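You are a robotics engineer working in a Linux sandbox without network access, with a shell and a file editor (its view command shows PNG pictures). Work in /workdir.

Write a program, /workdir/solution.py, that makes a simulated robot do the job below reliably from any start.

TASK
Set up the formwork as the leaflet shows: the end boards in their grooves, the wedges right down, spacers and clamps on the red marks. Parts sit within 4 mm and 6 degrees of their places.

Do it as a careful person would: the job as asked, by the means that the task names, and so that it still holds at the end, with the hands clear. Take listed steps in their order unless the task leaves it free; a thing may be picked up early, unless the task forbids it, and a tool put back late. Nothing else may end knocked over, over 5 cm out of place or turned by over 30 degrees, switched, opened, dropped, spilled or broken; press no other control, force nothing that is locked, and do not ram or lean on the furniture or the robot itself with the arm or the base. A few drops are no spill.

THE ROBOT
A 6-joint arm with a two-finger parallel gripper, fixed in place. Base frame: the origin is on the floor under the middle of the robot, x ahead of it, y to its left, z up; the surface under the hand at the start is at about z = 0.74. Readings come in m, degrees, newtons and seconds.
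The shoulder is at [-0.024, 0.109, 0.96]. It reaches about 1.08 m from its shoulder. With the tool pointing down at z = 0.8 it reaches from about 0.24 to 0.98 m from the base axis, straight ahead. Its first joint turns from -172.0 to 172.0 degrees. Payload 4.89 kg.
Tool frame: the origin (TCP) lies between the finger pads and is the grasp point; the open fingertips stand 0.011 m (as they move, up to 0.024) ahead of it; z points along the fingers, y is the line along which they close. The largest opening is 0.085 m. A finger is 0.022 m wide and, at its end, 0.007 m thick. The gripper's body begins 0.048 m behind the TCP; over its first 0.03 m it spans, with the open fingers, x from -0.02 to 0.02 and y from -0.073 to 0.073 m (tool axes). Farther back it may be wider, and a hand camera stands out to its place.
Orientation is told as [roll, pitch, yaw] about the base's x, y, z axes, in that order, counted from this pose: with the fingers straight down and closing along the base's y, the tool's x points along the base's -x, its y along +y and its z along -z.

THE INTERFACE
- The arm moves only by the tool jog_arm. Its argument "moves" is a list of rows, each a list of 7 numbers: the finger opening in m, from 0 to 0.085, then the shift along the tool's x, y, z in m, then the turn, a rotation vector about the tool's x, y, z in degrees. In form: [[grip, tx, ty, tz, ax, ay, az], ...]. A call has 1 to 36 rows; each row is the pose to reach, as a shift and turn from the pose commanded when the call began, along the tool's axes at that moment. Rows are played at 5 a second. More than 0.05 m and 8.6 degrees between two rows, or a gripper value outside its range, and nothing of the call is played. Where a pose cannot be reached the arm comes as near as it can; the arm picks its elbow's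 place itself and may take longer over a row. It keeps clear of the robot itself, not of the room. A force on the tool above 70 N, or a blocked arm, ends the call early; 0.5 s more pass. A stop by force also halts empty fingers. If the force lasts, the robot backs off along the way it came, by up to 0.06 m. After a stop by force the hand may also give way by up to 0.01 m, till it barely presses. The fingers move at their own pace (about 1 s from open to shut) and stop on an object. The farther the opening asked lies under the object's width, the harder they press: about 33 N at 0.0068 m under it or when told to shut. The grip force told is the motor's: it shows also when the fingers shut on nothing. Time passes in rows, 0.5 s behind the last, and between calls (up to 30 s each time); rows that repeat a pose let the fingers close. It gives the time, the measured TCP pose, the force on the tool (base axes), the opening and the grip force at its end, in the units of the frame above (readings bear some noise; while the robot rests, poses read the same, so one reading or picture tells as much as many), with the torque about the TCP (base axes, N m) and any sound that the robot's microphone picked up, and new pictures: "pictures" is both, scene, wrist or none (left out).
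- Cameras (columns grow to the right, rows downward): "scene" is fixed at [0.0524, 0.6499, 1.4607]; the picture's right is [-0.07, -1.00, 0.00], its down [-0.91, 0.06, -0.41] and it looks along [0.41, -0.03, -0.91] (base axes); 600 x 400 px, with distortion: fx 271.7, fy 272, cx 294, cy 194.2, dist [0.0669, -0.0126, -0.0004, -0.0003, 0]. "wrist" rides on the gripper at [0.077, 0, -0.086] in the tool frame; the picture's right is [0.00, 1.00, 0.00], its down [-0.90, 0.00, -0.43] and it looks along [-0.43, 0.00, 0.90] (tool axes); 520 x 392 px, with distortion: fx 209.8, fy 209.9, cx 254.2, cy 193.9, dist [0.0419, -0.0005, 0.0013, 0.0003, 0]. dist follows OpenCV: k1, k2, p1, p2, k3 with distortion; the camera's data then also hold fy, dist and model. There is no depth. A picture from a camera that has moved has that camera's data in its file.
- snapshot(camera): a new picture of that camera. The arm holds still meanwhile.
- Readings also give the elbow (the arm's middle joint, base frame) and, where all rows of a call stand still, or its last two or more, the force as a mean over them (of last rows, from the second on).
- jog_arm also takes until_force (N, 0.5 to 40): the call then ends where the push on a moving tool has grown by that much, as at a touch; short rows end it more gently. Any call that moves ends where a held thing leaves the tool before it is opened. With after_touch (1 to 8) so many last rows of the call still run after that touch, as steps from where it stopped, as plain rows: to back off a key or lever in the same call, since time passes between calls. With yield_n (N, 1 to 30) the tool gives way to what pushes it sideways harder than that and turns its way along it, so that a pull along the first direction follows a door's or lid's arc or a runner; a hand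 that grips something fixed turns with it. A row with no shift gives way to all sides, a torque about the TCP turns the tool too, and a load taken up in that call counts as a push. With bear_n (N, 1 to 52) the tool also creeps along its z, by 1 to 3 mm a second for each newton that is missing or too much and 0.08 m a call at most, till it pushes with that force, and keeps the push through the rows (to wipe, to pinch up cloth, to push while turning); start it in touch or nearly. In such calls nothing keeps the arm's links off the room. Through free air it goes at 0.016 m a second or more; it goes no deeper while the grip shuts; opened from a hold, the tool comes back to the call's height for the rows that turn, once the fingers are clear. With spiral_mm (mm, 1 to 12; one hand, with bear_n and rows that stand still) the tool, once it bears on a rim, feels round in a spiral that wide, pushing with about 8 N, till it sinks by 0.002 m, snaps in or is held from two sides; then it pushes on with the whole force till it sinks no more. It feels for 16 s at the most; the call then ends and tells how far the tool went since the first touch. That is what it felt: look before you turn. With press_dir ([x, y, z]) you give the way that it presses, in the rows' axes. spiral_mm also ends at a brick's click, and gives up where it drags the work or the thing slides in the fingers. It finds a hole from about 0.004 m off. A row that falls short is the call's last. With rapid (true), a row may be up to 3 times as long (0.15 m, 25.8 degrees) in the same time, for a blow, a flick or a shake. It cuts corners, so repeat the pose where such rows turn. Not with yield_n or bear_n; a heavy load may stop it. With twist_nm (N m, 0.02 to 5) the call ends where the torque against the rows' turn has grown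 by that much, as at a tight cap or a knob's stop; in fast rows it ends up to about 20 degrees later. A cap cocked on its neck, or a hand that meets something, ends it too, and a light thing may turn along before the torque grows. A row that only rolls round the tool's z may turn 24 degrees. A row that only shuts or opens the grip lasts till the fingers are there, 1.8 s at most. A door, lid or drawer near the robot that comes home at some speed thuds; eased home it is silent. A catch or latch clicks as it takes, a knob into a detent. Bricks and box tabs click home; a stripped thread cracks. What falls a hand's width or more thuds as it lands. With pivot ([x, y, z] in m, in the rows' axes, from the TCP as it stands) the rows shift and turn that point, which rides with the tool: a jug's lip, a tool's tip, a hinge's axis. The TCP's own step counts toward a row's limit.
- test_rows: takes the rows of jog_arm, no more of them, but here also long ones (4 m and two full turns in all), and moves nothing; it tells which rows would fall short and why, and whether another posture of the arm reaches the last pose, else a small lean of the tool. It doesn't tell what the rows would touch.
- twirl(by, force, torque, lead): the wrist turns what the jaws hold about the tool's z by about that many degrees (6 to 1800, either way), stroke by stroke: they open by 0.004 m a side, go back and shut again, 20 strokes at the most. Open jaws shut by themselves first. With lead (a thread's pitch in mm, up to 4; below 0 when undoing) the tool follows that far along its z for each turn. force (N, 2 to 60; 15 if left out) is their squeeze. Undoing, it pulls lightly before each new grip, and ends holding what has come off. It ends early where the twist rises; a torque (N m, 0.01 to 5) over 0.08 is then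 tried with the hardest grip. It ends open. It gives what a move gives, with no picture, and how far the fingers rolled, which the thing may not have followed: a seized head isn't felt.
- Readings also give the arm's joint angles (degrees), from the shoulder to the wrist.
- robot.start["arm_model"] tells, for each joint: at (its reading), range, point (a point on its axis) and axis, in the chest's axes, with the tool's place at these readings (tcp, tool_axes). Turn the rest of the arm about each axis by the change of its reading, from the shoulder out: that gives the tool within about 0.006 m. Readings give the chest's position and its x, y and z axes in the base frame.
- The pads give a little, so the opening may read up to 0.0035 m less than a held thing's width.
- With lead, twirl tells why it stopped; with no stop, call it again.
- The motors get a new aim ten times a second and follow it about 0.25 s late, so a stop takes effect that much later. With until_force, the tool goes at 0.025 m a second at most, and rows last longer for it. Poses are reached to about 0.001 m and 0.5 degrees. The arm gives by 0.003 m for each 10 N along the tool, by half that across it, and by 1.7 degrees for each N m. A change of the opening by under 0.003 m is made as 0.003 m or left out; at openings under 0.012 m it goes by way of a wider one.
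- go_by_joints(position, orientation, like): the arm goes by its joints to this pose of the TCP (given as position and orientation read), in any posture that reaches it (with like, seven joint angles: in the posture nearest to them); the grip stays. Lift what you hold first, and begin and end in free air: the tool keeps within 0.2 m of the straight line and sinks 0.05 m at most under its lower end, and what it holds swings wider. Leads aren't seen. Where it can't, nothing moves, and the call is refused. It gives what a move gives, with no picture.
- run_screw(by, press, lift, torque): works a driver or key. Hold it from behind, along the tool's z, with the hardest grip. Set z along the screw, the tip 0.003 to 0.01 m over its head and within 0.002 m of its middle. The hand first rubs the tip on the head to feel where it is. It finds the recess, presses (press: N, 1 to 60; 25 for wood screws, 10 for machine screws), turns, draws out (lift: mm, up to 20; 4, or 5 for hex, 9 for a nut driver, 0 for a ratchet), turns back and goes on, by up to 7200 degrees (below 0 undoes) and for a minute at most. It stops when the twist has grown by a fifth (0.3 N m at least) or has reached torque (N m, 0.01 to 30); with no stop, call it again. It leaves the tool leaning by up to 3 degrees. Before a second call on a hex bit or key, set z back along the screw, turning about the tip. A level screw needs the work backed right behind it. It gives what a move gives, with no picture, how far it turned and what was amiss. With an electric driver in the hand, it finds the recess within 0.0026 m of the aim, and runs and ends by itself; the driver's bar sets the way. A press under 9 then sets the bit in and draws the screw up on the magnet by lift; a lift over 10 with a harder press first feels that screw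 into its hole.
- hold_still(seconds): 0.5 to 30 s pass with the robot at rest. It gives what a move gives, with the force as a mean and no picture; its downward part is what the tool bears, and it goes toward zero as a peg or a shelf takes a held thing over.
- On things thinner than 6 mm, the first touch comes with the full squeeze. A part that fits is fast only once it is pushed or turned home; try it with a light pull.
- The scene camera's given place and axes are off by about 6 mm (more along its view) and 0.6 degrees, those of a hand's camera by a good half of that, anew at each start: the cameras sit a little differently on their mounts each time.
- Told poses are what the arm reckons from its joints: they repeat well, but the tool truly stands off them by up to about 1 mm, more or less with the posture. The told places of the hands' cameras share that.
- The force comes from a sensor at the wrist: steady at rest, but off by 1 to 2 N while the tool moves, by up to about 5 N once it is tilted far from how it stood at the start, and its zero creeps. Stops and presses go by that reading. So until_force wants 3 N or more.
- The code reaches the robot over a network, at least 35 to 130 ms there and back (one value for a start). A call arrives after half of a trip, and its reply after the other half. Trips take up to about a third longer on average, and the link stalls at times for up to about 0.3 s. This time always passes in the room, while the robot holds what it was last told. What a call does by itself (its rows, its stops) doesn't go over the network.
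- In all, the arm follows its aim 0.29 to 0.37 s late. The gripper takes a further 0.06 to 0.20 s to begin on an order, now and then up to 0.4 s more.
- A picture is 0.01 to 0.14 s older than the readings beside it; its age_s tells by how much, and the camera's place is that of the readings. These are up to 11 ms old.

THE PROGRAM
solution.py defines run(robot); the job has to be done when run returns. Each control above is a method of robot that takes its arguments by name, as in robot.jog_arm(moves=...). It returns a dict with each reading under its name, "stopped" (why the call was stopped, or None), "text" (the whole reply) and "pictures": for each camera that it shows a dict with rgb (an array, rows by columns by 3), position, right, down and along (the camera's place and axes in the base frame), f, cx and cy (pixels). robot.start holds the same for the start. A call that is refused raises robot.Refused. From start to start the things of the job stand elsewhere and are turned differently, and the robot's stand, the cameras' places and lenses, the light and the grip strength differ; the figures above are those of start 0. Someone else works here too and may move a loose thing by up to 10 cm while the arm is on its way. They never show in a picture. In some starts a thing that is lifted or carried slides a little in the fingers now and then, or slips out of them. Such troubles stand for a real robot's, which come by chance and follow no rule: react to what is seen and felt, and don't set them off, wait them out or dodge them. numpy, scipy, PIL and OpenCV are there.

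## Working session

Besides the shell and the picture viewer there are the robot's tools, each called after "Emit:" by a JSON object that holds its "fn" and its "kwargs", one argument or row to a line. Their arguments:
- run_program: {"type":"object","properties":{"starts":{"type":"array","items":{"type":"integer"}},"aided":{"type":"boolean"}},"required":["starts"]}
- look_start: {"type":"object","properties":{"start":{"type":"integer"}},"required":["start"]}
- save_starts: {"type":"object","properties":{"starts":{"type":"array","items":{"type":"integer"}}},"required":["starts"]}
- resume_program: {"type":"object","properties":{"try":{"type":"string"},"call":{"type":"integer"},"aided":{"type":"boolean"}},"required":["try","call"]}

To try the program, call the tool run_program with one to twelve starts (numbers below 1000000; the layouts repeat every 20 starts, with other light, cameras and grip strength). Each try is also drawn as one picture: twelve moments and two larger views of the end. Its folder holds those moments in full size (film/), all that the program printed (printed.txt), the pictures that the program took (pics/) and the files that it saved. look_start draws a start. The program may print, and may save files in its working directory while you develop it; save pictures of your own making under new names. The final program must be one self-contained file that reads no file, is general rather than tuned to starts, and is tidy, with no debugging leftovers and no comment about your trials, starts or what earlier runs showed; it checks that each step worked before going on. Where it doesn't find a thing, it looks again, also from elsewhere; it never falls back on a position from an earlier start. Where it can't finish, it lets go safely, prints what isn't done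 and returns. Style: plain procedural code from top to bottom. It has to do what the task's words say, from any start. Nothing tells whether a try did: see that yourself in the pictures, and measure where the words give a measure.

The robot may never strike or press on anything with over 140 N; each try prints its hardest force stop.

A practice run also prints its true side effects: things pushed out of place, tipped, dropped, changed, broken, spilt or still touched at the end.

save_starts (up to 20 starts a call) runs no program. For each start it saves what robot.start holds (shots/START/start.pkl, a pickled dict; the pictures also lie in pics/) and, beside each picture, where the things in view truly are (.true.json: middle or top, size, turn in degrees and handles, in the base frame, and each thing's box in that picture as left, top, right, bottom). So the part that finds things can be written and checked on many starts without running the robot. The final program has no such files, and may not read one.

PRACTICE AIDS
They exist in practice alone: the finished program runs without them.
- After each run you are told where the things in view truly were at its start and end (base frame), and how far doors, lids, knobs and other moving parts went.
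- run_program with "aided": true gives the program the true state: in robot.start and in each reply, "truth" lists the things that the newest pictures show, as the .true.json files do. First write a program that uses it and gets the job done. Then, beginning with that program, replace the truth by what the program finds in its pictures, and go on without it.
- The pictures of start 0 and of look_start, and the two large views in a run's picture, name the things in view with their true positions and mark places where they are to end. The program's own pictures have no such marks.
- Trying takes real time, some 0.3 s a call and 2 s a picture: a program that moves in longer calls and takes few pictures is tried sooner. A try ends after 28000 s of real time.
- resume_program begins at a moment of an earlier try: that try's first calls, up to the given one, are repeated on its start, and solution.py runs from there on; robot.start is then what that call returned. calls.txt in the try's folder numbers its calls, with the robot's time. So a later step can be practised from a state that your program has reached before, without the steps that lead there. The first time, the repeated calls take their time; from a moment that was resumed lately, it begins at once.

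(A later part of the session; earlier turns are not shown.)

Emit:
{"fn": "run_program", "kwargs": {
  "starts": [15],
  "aided": true
}}

```text
start 15: the program ran to its end; ended at 98 s after 54 calls; force stops 0; side effects: none; picture: runs/005_start15/film.png
truly, at the start (base frame, m): side board middle [0.673, 0.291, 0.775], turned 165.0 degrees; end board middle [0.76, -0.159, 0.775], turned 8.0 degrees; oak wedge middle [0.811, -0.235, 0.782], turned -142.0 degrees; bar spacer middle [0.432, -0.224, 0.753], turned 72.0 degrees; reinforcing bar middle [0.693, 0.488, 0.757], turned -72.0 degrees; duct pipe middle [0.807, 0.05, 0.775], turned 101.0 degrees; form clamp middle [0.537, -0.325, 0.761], turned -87.0 degrees; side board middle [0.654, 0.375, 0.775], turned 4.0 degrees; end board middle [0.71, -0.201, 0.775], turned 11.0 degrees; oak wedge middle [0.988, -0.234, 0.757], turned 4.0 degrees; bar spacer middle [0.537, -0.186, 0.753], turned 121.0 degrees; reinforcing bar middle [0.706, 0.449, 0.757], turned -72.0 degrees; duct pipe middle [0.724, -0.448, 0.775], turned -179.0 degrees; form clamp middle [0.605, -0.406, 0.761], turned 83.0 degrees; leaflet middle [0.952, 0.135, 0.873], turned -87.0 degrees
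truly, at the end (base frame, m): side board middle [0.673, 0.291, 0.775], turned 165.0 degrees; end board middle [0.76, -0.159, 0.775], turned 8.0 degrees; oak wedge middle [0.811, -0.235, 0.782], turned -142.0 degrees; bar spacer middle [0.432, -0.224, 0.753], turned 72.0 degrees; reinforcing bar middle [0.693, 0.488, 0.757], turned -72.0 degrees; duct pipe middle [0.807, 0.05, 0.775], turned 101.0 degrees; form clamp middle [0.537, -0.325, 0.761], turned -87.0 degrees; side board middle [0.654, 0.375, 0.775], turned 4.0 degrees; end board middle [0.71, -0.201, 0.775], turned 11.0 degrees; oak wedge middle [0.988, -0.234, 0.757], turned 4.0 degrees; bar spacer middle [0.537, -0.186, 0.753], turned 121.0 degrees; reinforcing bar middle [0.706, 0.449, 0.757], turned -72.0 degrees; duct pipe middle [0.724, -0.448, 0.775], turned -179.0 degrees; form clamp middle [0.605, -0.406, 0.761], turned 83.0 degrees; leaflet middle [0.952, 0.135, 0.873], turned -87.0 degrees; wedge stand middle [0.89, -0.178, 0.758], turned -63.0 degrees
r along as the tool got
still [ 0.22  0.28 44.8 ] aim [ 0.22  0.28 44.8 ] [0.3, 0.5, -0.2] [0.19, 0.35, -0.09] None 85.5 [0.1, 0.0, 0.1]
up15 [ 1.20e-01 -2.00e-02  5.94e+01] aim [ 0.22  0.28 59.8 ] [0.0, 0.7, -0.8] None None 87.0 [0.1, -0.1, 0.1]
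touch [-8.00e-02 -2.00e-02  4.47e+01] aim [-8.00e-02 -2.00e-02  4.47e+01] [0.2, 0.5, -0.1] None stopped in row 10: the force on the tool changed by as much as was asked; the commanded pose now lies on the row's line, as far along as the tool got 89.5 [0.1, 0.0, 0.1]
clock: 89.5
position: [0.6162, 0.0655, 0.7847]
orientation: [0.1, 0.0, 0.1]
force: [0.2, 0.5, -0.1]
ft_torque: [-0.08, 0.01, 0.0]
width: 0.0
grip_force: 32.3
joint angles: [-7.2, 28.2, 0.0, 113.5, 141.7, 89.9, -7.2]
elbow: [0.2599, -0.0181, 1.3341]
joints allow a turn about the tool's z of: [180.0, -160.0]
chest position: [-0.0001, 0.0001, 0.9598]
chest axes: [[1.0, 0.0, 0.0], [0.0, 1.0, 0.0], [0.0, 0.0, 1.0]]
stopped in row 10: the force on the tool changed by as much as was asked; the commanded pose now lies on the row's line, as far along as the tool got
still [-0.08  0.08 44.7 ] aim [-8.00e-02 -2.00e-02  4.47e+01] [0.2, 0.4, -0.2] [0.11, 0.46, -0.01] None 90.8 [0.1, -0.1, 0.1]
up15 [-8.00e-02 -2.00e-02  5.99e+01] aim [-8.00e-02 -2.00e-02  5.97e+01] [0.3, 0.4, -0.9] None None 92.3 [0.1, -0.1, 0.1]
touch [2.00e-02 1.80e-01 4.49e+01] aim [2.00e-02 1.80e-01 4.49e+01] [-0.3, 0.6, 0.8] None stopped in row 6: the force on the tool changed by as much as was asked; the commanded pose now lies on the row's line, as far along as the tool got 94.1 [0.1, 0.0, 0.1]
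clock: 94.1
position: [0.6164, 0.0654, 0.7849]
orientation: [0.1, 0.0, 0.1]
force: [-0.3, 0.6, 0.8]
ft_torque: [-0.1, -0.03, 0.03]
width: 0.0
grip_force: 32.4
joint angles: [-7.1, 28.2, 0.0, 113.5, 141.8, 89.9, -7.2]
elbow: [0.2601, -0.0181, 1.3339]
joints allow a turn about the tool's z of: [180.0, -160.0]
chest position: [-0.0001, 0.0001, 0.9598]
chest axes: [[1.0, 0.0, 0.0], [0.0, 1.0, 0.0], [0.0, 0.0, 1.0]]
stopped in row 6: the force on the tool changed by as much as was asked; the commanded pose now lies on the row's line, as far along as the tool got
still [2.00e-02 1.80e-01 4.49e+01] aim [2.00e-02 1.80e-01 4.49e+01] [-0.3, 0.4, 0.4] [-0.06, 0.46, 0.23] None 95.4 [0.1, -0.1, 0.1]
up15 [-0.28 -0.12 59.2 ] aim [2.00e-02 1.80e-01 5.99e+01] [0.0, 0.9, -0.9] None None 96.9 [0.1, -0.1, 0.1]
up [ -0.18  -0.22 120.  ] aim [2.000e-02 1.800e-01 1.199e+02] [0.3, 0.3, -0.6] None None 98.3 [0.1, -0.1, 0.1]
```

```bash
cd /workdir; grep -v "^chest\|^elbow\|^joint\|^ft_\|^grip\|^width\|^orient" runs/005_start15/printed.txt | cut -c1-250
```

```text
dict_keys(['stopped', 'text', 'taken', 'truth', 'pictures']) taken
cal [ 0.03 -0.27 -0.12] [-0.09 -0.1  -0.04]
cal [ 0.09  0.13 -0.45] [-0.04 -0.   -0.13]
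cal [-0.51  0.14  0.21] [-0.01  0.1  -0.04]
cal [-0.02  0.49 -0.31] [-0.14  0.1   0.16]
cal [ 0.07 -0.06 -0.12] [-0.11 -0.1  -0.04]
(0, 220, 10) [ 0.53 -0.42  0.33] [-0.22 -0.1   0.11]
(-300, 130, 10) [0.5  0.49 0.22] [ 0.3  -0.1   0.03]
(-480, 30, 0) [0.04 0.13 0.22] [-0.   -0.1  -0.08]
(-330, -80, 10) [-0.19 -0.04 -0.1 ] [ 0.12  0.1  -0.1 ]
(300, -180, 10) [ 0.03 -0.35 -0.07] [-0.19  0.1  -0.04]
(480, -120, 10) [ 0.22 -0.24 -0.13] [-0.01  0.1   0.04]
(480, 80, 10) [-0.18  0.34 -0.51] [0.08 0.1  0.1 ]
(300, 20, 10) [ 0.6  -0.1   0.03] [ 0.28 -0.1   0.14]
(250, 240, 0) [0.52 0.16 0.22] [ 0.   -0.1   0.14]
(430, 260, -10) [ 0.01 -0.06 -0.34] [0.12 0.1  0.11]
at [ 2.000e-02 -1.200e-01  1.201e+02] aim [  0.   0. 120.] [0.4, 0.4, 0.0] None None 66.2 [0.1, 0.0, 0.1]
still [ 2.000e-02 -2.000e-02  1.203e+02] aim [  0.   0. 120.] [0.2, 0.4, 0.2] [0.36, 0.42, 0.06] None 67.1 [0.1, -0.1, 0.1]
still [ 2.000e-02 -2.000e-02  1.203e+02] aim [  0.   0. 120.] [0.4, 0.2, 0.0] [0.36, 0.44, 0.07] None 68.0 [0.1, -0.1, 0.1]
(0.5, 0, 0) [ 2.000e-02 -2.000e-02  1.203e+02] aim [  0.5   0.  120. ] [0.4, 0.4, -0.2] None None 69.0 [0.1, -0.1, 0.1]
(1, 0, 0) [  0.92   0.38 120.2 ] aim [  1.   0. 120.] [0.2, 0.6, -0.3] None None 70.1 [0.1, -0.1, 0.1]
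(1, 0.5, 0) [  0.82   0.38 120.2 ] aim [  1.    0.5 120. ] [0.3, 0.6, -0.1] None None 71.2 [0.1, -0.1, 0.1]
(1, 1, 0) [  0.82   0.38 120.2 ] aim [  1.   1. 120.] [0.4, 0.3, -0.2] None None 72.3 [0.1, -0.1, 0.1]
(0, 0, 0) [ 1.200e-01 -2.000e-02  1.203e+02] aim [  0.   0. 120.] [0.3, 0.5, -0.5] None None 73.4 [0.1, -0.1, 0.1]
(5, 5, 0) [  5.12   4.79 119.7 ] aim [  5.   5. 120.] [-0.3, 0.9, -0.6] None None 74.7 [0.1, -0.1, 0.1]
(0, 0, 0) [ 2.000e-02 -2.000e-02  1.196e+02] aim [  0.   0. 120.] [0.0, 0.0, -0.2] None None 76.0 [0.1, -0.1, 0.1]
(0, 0, -30) [ 0.22  0.18 90.3 ] aim [ 0.  0. 90.] [0.3, 0.3, -0.2] None None 77.8 [0.1, -0.1, 0.1]
(0, 0, -60) [ 0.12 -0.12 60.2 ] aim [ 0.  0. 60.] [0.0, 0.1, -0.1] None None 79.7 [0.1, -0.1, 0.1]
touch [ 0.22  0.28 44.8 ] aim [ 0.22  0.28 44.8 ] [0.6, 0.1, 0.1] None stopped in row 20: the force on the tool changed by as much as was asked; the commanded pose now lies on the row's line, as far along as the tool got 84.2 [0.1, 0.0, 0.1]
clock: 84.2
position: [0.6165, 0.0652, 0.7848]
force: [0.6, 0.1, 0.1]
stopped in row 20: the force on the tool changed by as much as was asked; the commanded pose now lies on the row's line, as far along as the tool got
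still [ 0.22  0.28 44.8 ] aim [ 0.22  0.28 44.8 ] [0.3, 0.5, -0.2] [0.19, 0.35, -0.09] None 85.5 [0.1, 0.0, 0.1]
up15 [ 1.20e-01 -2.00e-02  5.94e+01] aim [ 0.22  0.28 59.8 ] [0.0, 0.7, -0.8] None None 87.0 [0.1, -0.1, 0.1]
touch [-8.00e-02 -2.00e-02  4.47e+01] aim [-8.00e-02 -2.00e-02  4.47e+01] [0.2, 0.5, -0.1] None stopped in row 10: the force on the tool changed by as much as was asked; the commanded pose now lies on the row's line, as far along as the tool got 89.5
clock: 89.5
position: [0.6162, 0.0655, 0.7847]
force: [0.2, 0.5, -0.1]
stopped in row 10: the force on the tool changed by as much as was asked; the commanded pose now lies on the row's line, as far along as the tool got
still [-0.08  0.08 44.7 ] aim [-8.00e-02 -2.00e-02  4.47e+01] [0.2, 0.4, -0.2] [0.11, 0.46, -0.01] None 90.8 [0.1, -0.1, 0.1]
up15 [-8.00e-02 -2.00e-02  5.99e+01] aim [-8.00e-02 -2.00e-02  5.97e+01] [0.3, 0.4, -0.9] None None 92.3 [0.1, -0.1, 0.1]
touch [2.00e-02 1.80e-01 4.49e+01] aim [2.00e-02 1.80e-01 4.49e+01] [-0.3, 0.6, 0.8] None stopped in row 6: the force on the tool changed by as much as was asked; the commanded pose now lies on the row's line, as far along as the tool got 94.1 [0.1, 
clock: 94.1
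position: [0.6164, 0.0654, 0.7849]
force: [-0.3, 0.6, 0.8]
stopped in row 6: the force on the tool changed by as much as was asked; the commanded pose now lies on the row's line, as far along as the tool got
still [2.00e-02 1.80e-01 4.49e+01] aim [2.00e-02 1.80e-01 4.49e+01] [-0.3, 0.4, 0.4] [-0.06, 0.46, 0.23] None 95.4 [0.1, -0.1, 0.1]
up15 [-0.28 -0.12 59.2 ] aim [2.00e-02 1.80e-01 5.99e+01] [0.0, 0.9, -0.9] None None 96.9 [0.1, -0.1, 0.1]
up [ -0.18  -0.22 120.  ] aim [2.000e-02 1.800e-01 1.199e+02] [0.3, 0.3, -0.6] None None 98.3 [0.1, -0.1, 0.1]
```

```bash
cd /workdir && ls -la . src runs && cat src/a_shapes.py
```

```text
.:
total 120
drwxr-xr-x  8 agent agent  4096 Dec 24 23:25 .
drwxr-xr-x 22 root  root   4096 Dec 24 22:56 ..
-rw-r--r--  1 agent agent  1622 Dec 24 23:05 explore_base.py
-rw-r--r--  1 agent agent  2357 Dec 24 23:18 m2.py
-rw-r--r--  1 agent agent  1477 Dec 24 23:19 m3.py
-rw-r--r--  1 agent agent  3604 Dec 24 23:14 m_parts.py
-rw-r--r--  1 agent agent  1251 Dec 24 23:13 m_plate.py
-rw-r--r--  1 agent agent  5968 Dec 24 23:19 meas.py
drwxr-xr-x  2 agent agent  4096 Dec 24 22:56 pics
-rw-r--r--  1 agent agent  1018 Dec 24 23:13 plate.pkl
-rw-r--r--  1 agent agent  1362 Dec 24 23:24 plates.pkl
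drwxr-xr-x  6 agent agent  4096 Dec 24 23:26 runs
drwxr-xr-x 22 agent agent  4096 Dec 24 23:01 shots
-rw-r--r--  1 agent agent   695 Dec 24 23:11 show.py
-rw-r--r--  1 agent agent 34572 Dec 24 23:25 solution.py
drwxr-xr-x  2 agent agent  4096 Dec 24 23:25 src
drwxr-xr-x  3 agent agent  4096 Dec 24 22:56 start0
-rw-r--r--  1 agent agent  1142 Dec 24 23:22 t0.py
-rw-r--r--  1 agent agent   718 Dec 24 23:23 t1.py
drwxr-xr-x  2 agent agent  4096 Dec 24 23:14 v
-rw-r--r--  1 agent agent  1701 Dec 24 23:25 x_survey.py

runs:
total 24
drwxr-xr-x 6 agent agent 4096 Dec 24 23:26 .
drwxr-xr-x 8 agent agent 4096 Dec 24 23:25 ..
drwxr-xr-x 3 agent agent 4096 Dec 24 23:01 002_start1
drwxr-xr-x 4 agent agent 4096 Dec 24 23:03 003_start4
drwxr-xr-x 4 agent agent 4096 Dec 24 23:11 004_start1
drwxr-xr-x 4 agent agent 4096 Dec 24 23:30 005_start15

src:
total 48
drwxr-xr-x 2 agent agent  4096 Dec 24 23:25 .
drwxr-xr-x 8 agent agent  4096 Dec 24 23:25 ..
-rw-r--r-- 1 agent agent 11645 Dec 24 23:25 a_shapes.py
-rw-r--r-- 1 agent agent  8869 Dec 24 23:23 b_vision.py
-rw-r--r-- 1 agent agent  5303 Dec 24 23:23 c_find.py
-rw-r--r-- 1 agent agent  6120 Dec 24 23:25 d_move.py
"""Sets up the practice formwork in the order of the leaflet.

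Parts are found by matching their edges in the hand camera's pictures. Lengths are in mm,
angles in degrees and poses are 4 x 4 frames in the robot's base frame. The plate's frame has
its origin on the table between the pins, x along the side boards and y toward the back rail.
"""
import cv2
import numpy as np
from scipy.spatial import ConvexHull
from scipy.spatial.transform import Rotation

inv = np.linalg.inv
norm = np.linalg.norm


class Trouble(Exception):
    """A step did not work out."""


# ---------------------------------------------------------------- frames

def frame(shift=(0, 0, 0), turn=(0, 0, 0)):
    pose = np.eye(4)
    pose[:3, :3] = Rotation.from_rotvec(turn, degrees=True).as_matrix()
    pose[:3, 3] = shift
    return pose


def spin(x=0, y=0, z=0):
    return frame(turn=(x, y, z))


def shifted(pose, by):
    return frame(by) @ pose


def raised(pose, by):
    return shifted(pose, (0, 0, by))


def carry(pose, points):
    return np.asarray(points) @ pose[:3, :3].T + pose[:3, 3]


def turn_of(pose):
    return Rotation.from_matrix(pose[:3, :3]).as_rotvec(degrees=True)


def heading(vector):
    return np.degrees(np.arctan2(vector[1], vector[0]))


def wrap(angle):
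    return (angle + 180) % 360 - 180


# ---------------------------------------------------------------- shapes

def extrude(profile, axis, start, end):
    profile = np.array(profile, float)
    return np.vstack([np.insert(profile, axis, start, 1), np.insert(profile, axis, end, 1)])


def box(x0, x1, y0, y1, z0, z1):
    return extrude([(x0, y0), (x1, y0), (x1, y1), (x0, y1)], 2, z0, z1)


def circle(radius, centre=(0, 0), corners=24):
    angle = np.arange(corners) * 2 * np.pi / corners
    return np.c_[np.cos(angle), np.sin(angle)] * radius + centre


def at_height(outline, z):
    return np.insert(np.array(outline, float), 2, z, 1)


def planes_of(corners):
    return np.unique(ConvexHull(corners).equations.round(6), axis=0)


def distance(points, solids):
    """How far each point lies outside the nearest of some convex solids (below 0: inside)."""
    return np.min([(points @ planes[:, :3].T + planes[:, 3]).max(-1) for planes in solids], axis=0)


def spread(start, end, step):
    count = max(1, int(norm(end - start) / step))
    return start + (end - start) * ((np.arange(count) + 0.5) / count)[:, None]


def make_shape(pieces, marks=(), step=4.0):
    """Samples the edges and the skin of a body made of convex pieces and painted outlines."""
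    solids = [planes_of(piece) for piece in pieces]
    edges, skin = [], []
    for piece in pieces:
        hull = ConvexHull(piece)
        for face, corners in enumerate(hull.simplices):
            normal = hull.equations[face, :3]
            a, b, c = piece[corners]
            for middle in spread(a, (b + c) / 2, 2 * step):
                share = norm(middle - a) / norm((b + c) / 2 - a)
                skin += [[*point, *normal] for point in spread(a + (b - a) * share, a + (c - a) * share, 2 * step)]
            for skipped, other in enumerate(hull.neighbors[face]):
                beyond = hull.equations[other, :3]
                if other < face or normal @ beyond > 0.999:
                    continue
                start, end = piece[np.delete(corners, skipped)]
                along = (end - start) / norm(end - start)
                points = spread(start, end, step)
                around = circle(0.4, corners=20) @ [[0.99, 0.14], [-0.14, 0.99]] @ [normal, np.cross(along, normal)]
                buried = (distance(points[:, None] + around, solids) < 0).mean(1)
                if normal @ beyond > 0.9:
                    edges += [[*point, *along, *normal, *beyond] for point in points[buried < 0.55]]
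                else:
                    edges += [[*point, *along, *[0] * 6] for point in points[(abs(buried - 0.5) > 0.08) & (buried < 0.9)]]
    for outline in marks:
        for start, end in zip(outline, np.roll(outline, -1, 0)):
            edges += [[*point, *(end - start) / norm(end - start), *[0] * 6] for point in spread(start, end, step)]
    edges, skin = np.array(edges), np.array(skin)
    skin = skin[distance(skin[:, :3] + 0.3 * skin[:, 3:], solids) > 0]
    corners = np.vstack(pieces)
    middle = (corners.min(0) + corners.max(0)) / 2
    return dict(solids=solids, pieces=pieces, corners=corners, middle=middle, half=corners.max(0) - middle,
                radius=norm(corners - middle, axis=1).max(), probes=np.vstack([corners, edges[::3, :3], skin[::6, :3]]),
                edge=edges[:, :3], along=edges[:, 3:6], flanks=edges[:, 6:].reshape(-1, 2, 3),
                skin=skin[:, :3], facing=skin[:, 3:])


BOTH = (-1, 1)
FLOOR = 21.0
RIM = FLOOR + 70
MARKS = [at_height([(s * 72, -52), (s * 98, -52), (s * 98, 52), (s * 72, 52)], FLOOR + 0.3) for s in BOTH]
BLOCK = [(-83.6, FLOOR), (-88.0, 59), (-90.4, 61.2), (-108, 61.2), (-122.2, FLOOR)]
SHEET = np.array([(-210, -96, 2), (210, -96, 2), (210, 57, 265), (-210, 57, 265.0)])
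SHAPES = dict(
    plate=make_shape(
        [box(-184, 184, -124.4, 103.6, 0, FLOOR), box(-175, 175, 73.3, 97.8, FLOOR, 39.9)]
        + [box(s * 150.9, s * 175, -95, 73.3, FLOOR, 34.3) for s in BOTH]
        + [extrude(BLOCK, 0, s * 13, s * 63) for s in BOTH]
        + [np.vstack([at_height(circle(9.1, (s * 35, 0)), FLOOR), at_height(circle(7.1, (s * 35, 0)), 35)]) for s in BOTH],
        MARKS, 5),
    leaflet=make_shape([np.vstack([SHEET, SHEET + (0, 4, -2)]), box(-210, 210, -92, 96, 0, 2)], step=10),
    stand=make_shape([box(-60, 60, -25, 25, 0, 6)] + [box(-60, 60, s * 7.4, s * 25, 6, 36) for s in BOTH]),
    rack=make_shape([box(-71, 71, -37, 37, 0, 4)] + [box(s * 59, s * 71, a, b, 4, 20) for s in BOTH
                                                     for a, b in ((-37, -26.7), (-13.3, 13.3), (26.7, 37))]),
    side=make_shape(
        [box(-149.8, 149.8, -10.4, 4.4, 0, 69.8), box(-116.8, 116.8, 4.4, 10.4, 0, 69.8)]
        + [box(s * 133.2, s * 149.8, 4.4, 10.4, 0, 69.8) for s in BOTH],
        [np.array([(s * x, -10.4, 0), (s * x, 10.4, 0), (s * x, 10.4, 69.8), (s * x, -10.4, 69.8)])
         for s in BOTH for x in (72.6, 97.4)]),
    end=make_shape([box(-57.4, 57.4, -7.4, 7.4, 0, 69.5)], step=3),
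    wedge=make_shape([extrude([(-5, 0), (5, 0), (10, 85), (-10, 85)], 0, -17.5, 17.5)], step=2.5),
    spacer=make_shape(
        [box(-51, 51, -11, 11, 0, 17), extrude([(-19.6, 17), (19.6, 17), (19.6, 24), (17.5, 27), (-17.5, 27), (-19.6, 24)], 1, -11, 11)]
        + [extrude([(s * 30.4, 17), (s * 51, 17), (s * 51, 27), (s * 32.5, 27), (s * 30.4, 24)], 1, -11, 11) for s in BOTH], step=2.5),
    bar=make_shape([extrude(circle(5.2, corners=16), 0, -107.5, 107.5)], step=3),
    pipe=make_shape([extrude(circle(12.5), 2, 0, 70)], [at_height(circle(9.5), z) for z in (0, 70)], 2.5),
    clamp=make_shape(
        [box(-80.7, 80.7, -9.7, 9.7, 30, 42)]
        + [extrude([(s * 80.7, 30), (s * 80.7, 0), (s * 76.2, 0), (s * 73.7, 6.5), (s * 73.7, 30)], 1, -9.7, 9.7) for s in BOTH], step=3))

# What the program knows as it goes: the robot, its last reply, the aim of the arm and of the
# fingers, the hand camera's correction, the pictures, the things and the one in the hand.
state = {}


# ---------------------------------------------------------------- the hand and the arm

def fingertip(opening):
    """How far the fingertips stand ahead of the tool's origin."""
    return np.sqrt(57.5 ** 2 - (opening / 2 - 5.7) ** 2) - 33


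def finger_links(opening):
    """One finger's links as (start, end, radius, half width), in the tool's y and z."""
    tip = np.array([opening / 2, fingertip(opening)])
    crank = np.radians(33) - np.arcsin((opening / 2 - 5.7) / 57.5)
    driver = np.array([30.6 + 31.7 * np.cos(crank), -83.5 + 31.7 * np.sin(crank)])
    joint, knuckle = tip + (7.5, -44.5), tip + (25.5, -51)
    inner = joint + (np.array([13.2, -77.5]) - joint) * 0.25
    return [(tip + (3.5, -3.5), tip + (3.5, -34), 3.5, 11), (tip + (8.5, -13), tip + (9.5, -40), 4.5, 7.5),
            (joint, knuckle, 6, 7.5), (knuckle, driver, 6, 13.5), (joint, inner, 6, 15),
            (inner, np.array([13.2, -77.5]), 6, 19.5)]


def hand_pieces(opening):
    """Convex pieces that cover what the hand camera sees of the gripper, in the tool's frame."""
    pieces = [box(-30, 30, -30, 30, -110, -58)]
    for start, end, radius, half in finger_links(opening):
        profile = np.vstack([circle(radius * 1.1, start, 8), circle(radius * 1.1, end, 8)])
        pieces += [extrude(profile * (s, 1), 0, -half, half) for s in BOTH]
    tip = fingertip(opening)
    return pieces + [box(-11, 11, s * opening / 2, s * (opening / 2 + 7), tip - 37.5, tip) for s in BOTH]


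def hand_balls(opening):
    """Balls (x, y, z, radius) that fill the fingers, the gripper's body and the camera."""
    balls = [(0, 0, -90, 38), (0, -35, -88, 22), (0, 35, -88, 22), (0, 0, -125, 42), (0, 0, -165, 44), (0, 0, -205, 48),
             (84, 0, -100, 28), (58, 0, -118, 20)]
    for start, end, radius, half in finger_links(opening):
        for y, z in np.linspace(start, end, int(norm(end - start) / (1.5 * radius)) + 2):
            balls += [(x, s * y, z, radius) for s in BOTH for x in np.linspace(radius - half, half - radius, int(half / radius) + 1)]
    balls += [(x, s * (opening / 2 + y), fingertip(opening), 0) for s in BOTH for x in (-11, 0, 11) for y in (0, 7)]
    return np.array(balls)


def learn_arm(start):
    """Takes the arm's lengths from its model: a base joint, a planar arm and an offset wrist."""
    model = start["arm_model"]
    point = (np.array(model["point"]) + start["chest position"]) * 1000
    axis = np.array(model["axis"])
    tool = (np.array(model["tcp"]) + start["chest position"]) * 1000
    state["arm"] = dict(
        base=point[0], upper=norm(np.cross(point[3] - point[1], axis[1])), fore=norm(np.cross(point[4] - point[3], axis[1])),
        offset=(point[5] - point[0]) @ axis[1], wrist=norm(np.cross(point[6] - point[4], axis[1]) @ axis[6]),
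        hand=(tool - point[5]) @ axis[6])


def posture(tool):
    """The arm's swing, wrist roll, elbow bend and link balls at a tool pose; None if out of reach."""
    arm = state["arm"]
    wrist = tool[:3, 3] - arm["hand"] * tool[:3, 2]
    out = wrist - arm["base"]
    if norm(out[:2]) < 260:
        return None
    swing = np.arctan2(out[1], out[0]) - np.arcsin(arm["offset"] / norm(out[:2]))
    ahead, left = np.array([np.cos(swing), np.sin(swing), 0]), np.array([-np.sin(swing), np.cos(swing), 0])
    link = np.cross(tool[:3, 2], left)
    if norm(link) < 0.4:
        return None
    link /= norm(link)
    reach = out - arm["wrist"] * link - arm["offset"] * left
    span = norm(reach)
    bend = np.degrees(np.arccos(np.clip((span ** 2 - arm["upper"] ** 2 - arm["fore"] ** 2) / (2 * arm["upper"] * arm["fore"]), -1, 1)))
    roll = np.degrees(np.arctan2(np.cross(tool[:3, 0], link) @ tool[:3, 2], -link @ tool[:3, 0]))
    if not 20 < bend < 150 or abs(roll) > 165:
        return None
    rise = np.arctan2(reach[2], reach @ ahead) + np.arccos((span ** 2 + arm["upper"] ** 2 - arm["fore"] ** 2) / (2 * span * arm["upper"]))
    elbow = arm["upper"] * (np.cos(rise) * ahead + (0, 0, np.sin(rise)))
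    slope = np.degrees(np.arctan2(link[2], link @ ahead) - np.arctan2((reach - elbow)[2], (reach - elbow) @ ahead))
    if slope > 105:
        return None
    balls = [(*wrist, 62), (*wrist - arm["wrist"] * link, 62)]
    balls += [(*arm["base"] + elbow + (reach - elbow) * share, 58) for share in (0.5, 0.75, 1)]
    return dict(swing=np.degrees(swing), roll=roll, bend=bend, balls=np.array(balls))
```

```bash
cd /workdir && cat src/b_vision.py src/c_find.py
```

```text
# ---------------------------------------------------------------- pictures

def make_view(picture, tool=None, opening=None):
    """Prepares a picture; those of the hand camera come with the tool's pose and the opening."""
    told = np.eye(4)
    told[:3, :3] = Rotation.from_matrix(np.c_[picture["right"], picture["down"], picture["along"]]).as_matrix()
    told[:3, 3] = np.array(picture["position"]) * 1000
    image = cv2.GaussianBlur(picture["rgb"].astype(np.float32), (0, 0), 0.7)
    view = dict(told=told, tool=tool, image=image, focal=np.array([picture["f"], picture.get("fy", picture["f"])]),
                centre=np.array([picture["cx"], picture["cy"]]), dist=picture.get("dist", np.zeros(5)))
    level = image.mean(2) + 25
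    dx, dy = (cv2.Sobel(image, -1, *order) / 8 / level[..., None] for order in ((1, 0), (0, 1)))
    xx, yy, xy = (dx * dx).sum(2), (dy * dy).sum(2), (dx * dy).sum(2)
    view["grain"] = float(np.sqrt(np.percentile(xx + yy, 30)))
    view["grid"] = np.dstack([xx - yy, 2 * xy]) / (xx + yy + (2 * view["grain"] + 0.025) ** 2)[..., None]
    view["free"] = np.zeros(level.shape, np.uint8)
    view["free"][4:-4, 4:-4] = 1
    if tool is not None:
        for piece in hand_pieces(opening):
            blank(view, carry(tool, piece), 5)
    chroma = -np.diff(np.log(image + 6), axis=2)
    grey = (abs(chroma) < 0.2).all(2) & (view["free"] > 0)
    view["chroma"] = chroma - (np.median(chroma[grey], axis=0) if grey.any() else 0)
    return view


def camera_of(view):
    return view["told"] if view["tool"] is None else view["told"] @ state["mount"]


def project(view, points):
    """The pixels of points; those behind or far beside the camera fall outside the picture."""
    local = carry(inv(camera_of(view)), points)
    x, y = np.moveaxis(local[..., :2] / np.maximum(local[..., 2:], 1), -1, 0).clip(-30, 30)
    square = np.minimum(x * x + y * y, 3.5)
    k1, k2, p1, p2, k3 = view["dist"]
    radial = 1 + square * (k1 + square * (k2 + square * k3))
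    bent = np.stack([x * radial + 2 * p1 * x * y + p2 * (square + 2 * x * x),
                     y * radial + p1 * (square + 2 * y * y) + 2 * p2 * x * y], -1)
    return np.where(local[..., 2:] > 1, bent * view["focal"] + view["centre"], -1e4)


def blank(view, corners, margin):
    """Leaves what a convex piece covers out of a picture."""
    pixels = project(view, corners)
    pixels = pixels[pixels[:, 0] > -9e3]
    if len(pixels):
        outline = cv2.convexHull(pixels.round().astype(np.int32))
        cv2.fillConvexPoly(view["free"], outline, 0)
        cv2.polylines(view["free"], [outline], True, 0, 2 * margin)


def lookup(image, pixels, method=cv2.INTER_LINEAR):
    pixels = np.asarray(pixels, np.float32)
    if pixels.ndim == 2:
        return lookup(image, pixels[None], method)[0]
    return cv2.remap(image, pixels, None, method)


def hidden(eye, points, solids):
    """Which points a solid hides from the eye."""
    covered = np.zeros(len(points), bool)
    for planes in solids:
        near = planes[:, :3] @ eye + planes[:, 3] + 0.3
        far = points @ planes[:, :3].T + planes[:, 3] + 0.3
        share = near / np.where(near == far, 1e-9, near - far)
        enter = np.where((near > 0) & (far <= 0), share, 0).max(1)
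        leave = np.where((near <= 0) & (far > 0), share, 1).min(1)
        covered |= (enter < leave) & ~((near > 0) & (far > 0)).any(1)
    return covered


def in_sight(view, kind, pose, points, others):
    """The indices of those points of a thing, given in its own frame, that a picture shows."""
    shape, eye = SHAPES[kind], camera_of(view)[:3, 3]
    world = carry(pose, points)
    seen = np.flatnonzero(lookup(view["free"], project(view, world), cv2.INTER_NEAREST))
    if len(seen):
        seen = seen[~hidden(carry(inv(pose), eye), points[seen], shape["solids"])]
    ray = carry(pose, shape["middle"]) - eye
    for other in others:
        body = SHAPES[other["kind"]]
        aside = carry(other["pose"], body["middle"]) - eye
        share = np.clip(aside @ ray / (ray @ ray), 0, 1)
        if len(seen) and norm(aside - share * ray) < body["radius"] + shape["radius"]:
            back = inv(other["pose"])
            seen = seen[~hidden(carry(back, eye), carry(back, world[seen]), body["solids"])]
    return seen


def edges_in(view, kind, pose, others):
    """A thing's visible edge points, with their pixels and the edges' normals in the picture."""
    shape = SHAPES[kind]
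    toward = carry(inv(pose), camera_of(view)[:3, 3]) - shape["edge"]
    outline = np.flatnonzero(np.einsum("nij,nj->ni", shape["flanks"], toward).prod(1) <= 0)
    seen = outline[in_sight(view, kind, pose, shape["edge"][outline], others)]
    points = carry(pose, shape["edge"][seen])
    pixels = project(view, points)
    along = project(view, points + shape["along"][seen] @ pose[:3, :3].T) - pixels
    length = norm(along, axis=1)
    clear = length * norm(toward[seen], axis=1) > 0.25 * view["focal"][0]
    return points[clear], pixels[clear], along[clear][:, ::-1] * (-1, 1) / length[clear, None]


def measure(view, kind, pose, others, reach):
    """Rows of (point, pixels per mm across the edge, pixels to the picture's edge, weight)."""
    points, pixels, normal = edges_in(view, kind, pose, others)
    if not len(points):
        return np.zeros((0, 8))
    steps = np.arange(-reach - 1, reach + 1.01, 0.5)
    line = pixels[:, None] + steps[:, None] * normal[:, None]
    profile = np.mean([lookup(view["image"], line + s * normal[:, None, ::-1] * (-1, 1), cv2.INTER_CUBIC) for s in (-1, 0, 1)], axis=0)
    slope = norm(profile[:, 2:] - profile[:, :-2], axis=2)
    before, here, after, steps = slope[:, :-2], slope[:, 1:-1], slope[:, 2:], steps[2:-2]
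    strength = here / (profile[:, 2:-2].mean(2) + 25)
    peak = (here > before) & (here >= after) & (strength > view["grain"] + 0.012)
    merit = peak * np.sqrt(np.minimum(strength, 0.3)) * np.exp(-1.5 * (steps / reach) ** 2)
    best = np.arange(len(points)), merit.argmax(1)
    offset = steps[best[1]] + 0.25 * (before[best] - after[best]) / np.minimum(before[best] - 2 * here[best] + after[best], -1e-6)
    gain = np.stack([((project(view, points + unit) - pixels) * normal).sum(1) for unit in np.eye(3)], 1)
    weight = np.minimum(strength[best] / (4 * view["grain"] + 0.08), 1)
    return np.c_[points, gain, offset, weight][peak[best]]


def levers(rows, pivot):
    """How the edges move in the picture as a thing shifts along and turns about a frame's axes."""
    gain, axes = rows[:, 3:6], pivot[:3, :3]
    return np.c_[gain @ axes, np.radians(np.cross(rows[:, :3] - pivot[:3, 3], gain) @ axes)]


def settle(slopes, rows, so_far, doubt, reach):
    """One robust least squares step; the changes so far are held back by how much they are in doubt."""
    prior = 1 / np.square(doubt)
    step = np.zeros(len(prior))
    for scale in (0.6, 0.4, 0.3, 0.2):
        weight = rows[:, 7] / (1 + ((rows[:, 6] - slopes @ step) / (scale * reach)) ** 2)
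        step = np.linalg.solve((slopes.T * weight) @ slopes + np.diag(prior), slopes.T @ (weight * rows[:, 6]) - prior * so_far)
    return step


ON_TABLE = (20, 20, 0.15, 0.02, 0.02, 10)
ANY_WAY = (20, 20, 10, 10, 10, 10)


def fit(kind, pose, views, others=(), doubt=ON_TABLE, pivot=None, reaches=(5, 3, 2, 1.5)):
    """Moves a pose, about a pivot frame, till the thing's edges lie on those in the pictures."""
    if pivot is None:
        pivot = frame(carry(pose, SHAPES[kind]["middle"]))
    start, change = inv(pivot) @ pose, np.zeros(6)
    for reach in reaches:
        rows = np.vstack([measure(view, kind, pose, others, reach) for view in views])
        change += settle(levers(rows, shifted(pivot, pivot[:3, :3] @ change[:3])), rows, change, doubt, reach)
        pose = pivot @ frame(change[:3], change[3:]) @ start
    return pose


def calibrate(plate, views):
    """Finds the hand camera's true place on its mount together with the plate's pose."""
    change, start = np.zeros(12), plate["pose"]
    doubt = (20, 20, 3, 0.05, 0.05, 5, 4, 4, 4, 0.5, 0.5, 0.5)
    for reach in (5, 4, 3, 2, 1.5, 1.5):
        rows = [measure(view, "plate", plate["pose"], (), reach) for view in views]
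        slopes = np.vstack([np.c_[levers(part, plate["pose"]), -levers(part, camera_of(view))] for part, view in zip(rows, views)])
        change += settle(slopes, np.vstack(rows), change, doubt, reach)
        plate["pose"] = start @ frame(change[:3], change[3:6])
        state["mount"] = frame(change[6:9], change[9:])


def support(view, kind, pose, others=()):
    """For each visible edge point, how clearly the picture has such an edge there (-1 to 1)."""
    _, pixels, normal = edges_in(view, kind, pose, others)
    if not len(pixels):
        return np.zeros(0)
    x, y = normal.T
    return (lookup(view["grid"], pixels) * np.c_[x * x - y * y, 2 * x * y]).sum(1)


# ---------------------------------------------------------------- finding things

# Ranges of log(red / green) and log(green / blue), counted from the table's grey.
COLOURS = dict(plate=(0.45, 1.6, -0.35, 0.45), leaflet=(-0.12, 0.16, -0.1, 0.3), stand=(0.02, 0.36, 0.15, 0.9),
               rack=(0.02, 0.4, 0.15, 0.9), side=(0.0, 1.6, -0.1, 3), end=(0.15, 1.0, -0.1, 0.5), wedge=(0.28, 0.85, 0.3, 1.1),
               spacer=(-0.12, 0.14, -0.15, 0.22), bar=(0.2, 0.8, 0.05, 0.6), pipe=(0.5, 1.6, 0.7, 3.5), clamp=(-0.14, 0.14, -0.18, 0.2))
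PIXEL = 2.0


def tinted(chroma, kind):
    low, high = np.reshape(COLOURS[kind], (2, 2)).T
    return ((chroma > low) & (chroma < high)).all(-1)


def outline_from_above(kind, rest):
    """The height of a resting thing's upper outline, and that outline's points and directions."""
    shape = SHAPES[kind]
    points, along = carry(rest, shape["edge"]), shape["along"] @ rest[:3, :3].T
    if kind == "plate":
        keep = abs(points[:, 2] - MARKS[0][0, 2]) < 0.1
    elif kind == "leaflet":
        keep = (points[:, 2] < 3) & (points[:, 1] < -95)
    else:
        keep = ((shape["flanks"] @ (rest[2, :3] + 0.01)).prod(1) <= 0) & (abs(along[:, 2]) < 0.5)
        keep &= ~hidden(carry(inv(rest), (0, 0, 1e5)), shape["edge"] + 0.5 * rest[2, :3], shape["solids"])
        keep &= ~hidden(carry(inv(rest), (0, 0, 1e5)), shape["edge"], shape["solids"])
        keep &= points[:, 2] > np.percentile(points[keep, 2], 75) - 11
    return np.median(points[keep, 2]), points[keep, :2], np.arctan2(along[keep, 1], along[keep, 0])


def edge_map(views, kind, floor, z):
    """The edges beside a kind's colour, laid on a level plane and averaged over the pictures."""
    points = np.dstack([floor, np.full(floor.shape[:2], z)])
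    total, count = np.zeros((*floor.shape[:2], 2), np.float32), np.full(floor.shape[:2], 0.7, np.float32)
    for view in views:
        pixels = project(view, points).astype(np.float32)
        ray = points - camera_of(view)[:3, 3]
        seen = lookup(view["free"], pixels, cv2.INTER_NEAREST) * np.clip(-3 * ray[..., 2] / norm(ray, axis=2) - 1.4, 0, 1)
        if not seen.any():
            continue
        image = lookup(view["image"], pixels)
        dx, dy = (cv2.Sobel(image, -1, *order) / 8 / (image.mean(2, keepdims=True) + 25) for order in ((1, 0), (0, 1)))
        xx, yy, xy = (dx * dx).sum(2), (dy * dy).sum(2), (dx * dy).sum(2)
        beside = cv2.dilate(tinted(lookup(view["chroma"], pixels), kind).astype(np.uint8), np.ones((3, 3)))
        total += np.dstack([xx - yy, 2 * xy]) * (seen * beside / (xx + yy + (2 * view["grain"] + 0.03) ** 2))[..., None]
        count += seen
    return total / count[..., None]


def guesses(kind, rest, views, area, most):
    """The likeliest poses of a thing that rests in a given way within an area (frame, x0, x1, y0, y1)."""
    ground, x0, x1, y0, y1 = area
    height, points, direction = outline_from_above(kind, rest)
    half = int(norm(points, axis=1).max() / PIXEL) + 2
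    grid = np.dstack(np.meshgrid(np.arange(x0 / PIXEL - half, x1 / PIXEL + half), np.arange(y0 / PIXEL - half, y1 / PIXEL + half))) * PIXEL
    edges = edge_map(views, kind, grid @ ground[:2, :2].T + ground[:2, 3], ground[2, 3] + height)
    best, best_yaw = np.full(grid.shape[:2], -1, np.float32), np.zeros(grid.shape[:2])
    yaws = np.arange(-30, 30, 1.0) if kind == "leaflet" else np.linspace(0, 180, int(1.6 * half), endpoint=False)
    for yaw in yaws:
        cells = (points @ spin(z=yaw)[:2, :2].T / PIXEL + half).round().astype(int)
        angle = 2 * (direction + np.radians(yaw + 90))
        match = 0
        for layer, values in enumerate((np.cos(angle), np.sin(angle))):
            kernel = np.zeros((2 * half + 1,) * 2, np.float32)
            np.add.at(kernel, (cells[:, 1], cells[:, 0]), values / len(points))
            match = match + cv2.filter2D(edges[..., layer], -1, kernel, borderType=cv2.BORDER_CONSTANT)
        best_yaw[match > best] = yaw
        best = np.maximum(best, match)
    peaks = (best == cv2.dilate(best, np.ones((7, 7)))) & (best > 0.08)
    peaks[:half], peaks[-half:], peaks[:, :half], peaks[:, -half:] = False, False, False, False
    order = np.argsort(-best[peaks])[:most]
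    return [ground @ frame((*place, 0), (0, 0, yaw)) @ rest for place, yaw in zip(grid[peaks][order], best_yaw[peaks][order])]


def rate(kind, pose, views, others=()):
    """How well the pictures bear a pose out: by edges, by colour, and how many full views that rests on."""
    shape = SHAPES[kind]
    edges, colours = [], []
    for view in views:
        edges.append(support(view, kind, pose, others))
        toward = carry(inv(pose), camera_of(view)[:3, 3]) - shape["skin"]
        front = (toward * shape["facing"]).sum(1) > 0.3 * norm(toward, axis=1)
        skin = shape["skin"][front][::max(1, front.sum() // 120)]
        skin = skin[in_sight(view, kind, pose, skin, others)]
        if len(skin):
            colours.append(tinted(lookup(view["chroma"], project(view, carry(pose, skin))), kind))
    edges = np.concatenate(edges)
    if len(edges) < 15 or not colours:
        return 0.0, 0.0, 0.0
    crisp = (shape["flanks"] == 0).all((1, 2))
    return edges.mean(), np.concatenate(colours).mean(), len(edges) / (0.6 * crisp.sum() + 0.1 * (~crisp).sum())
```

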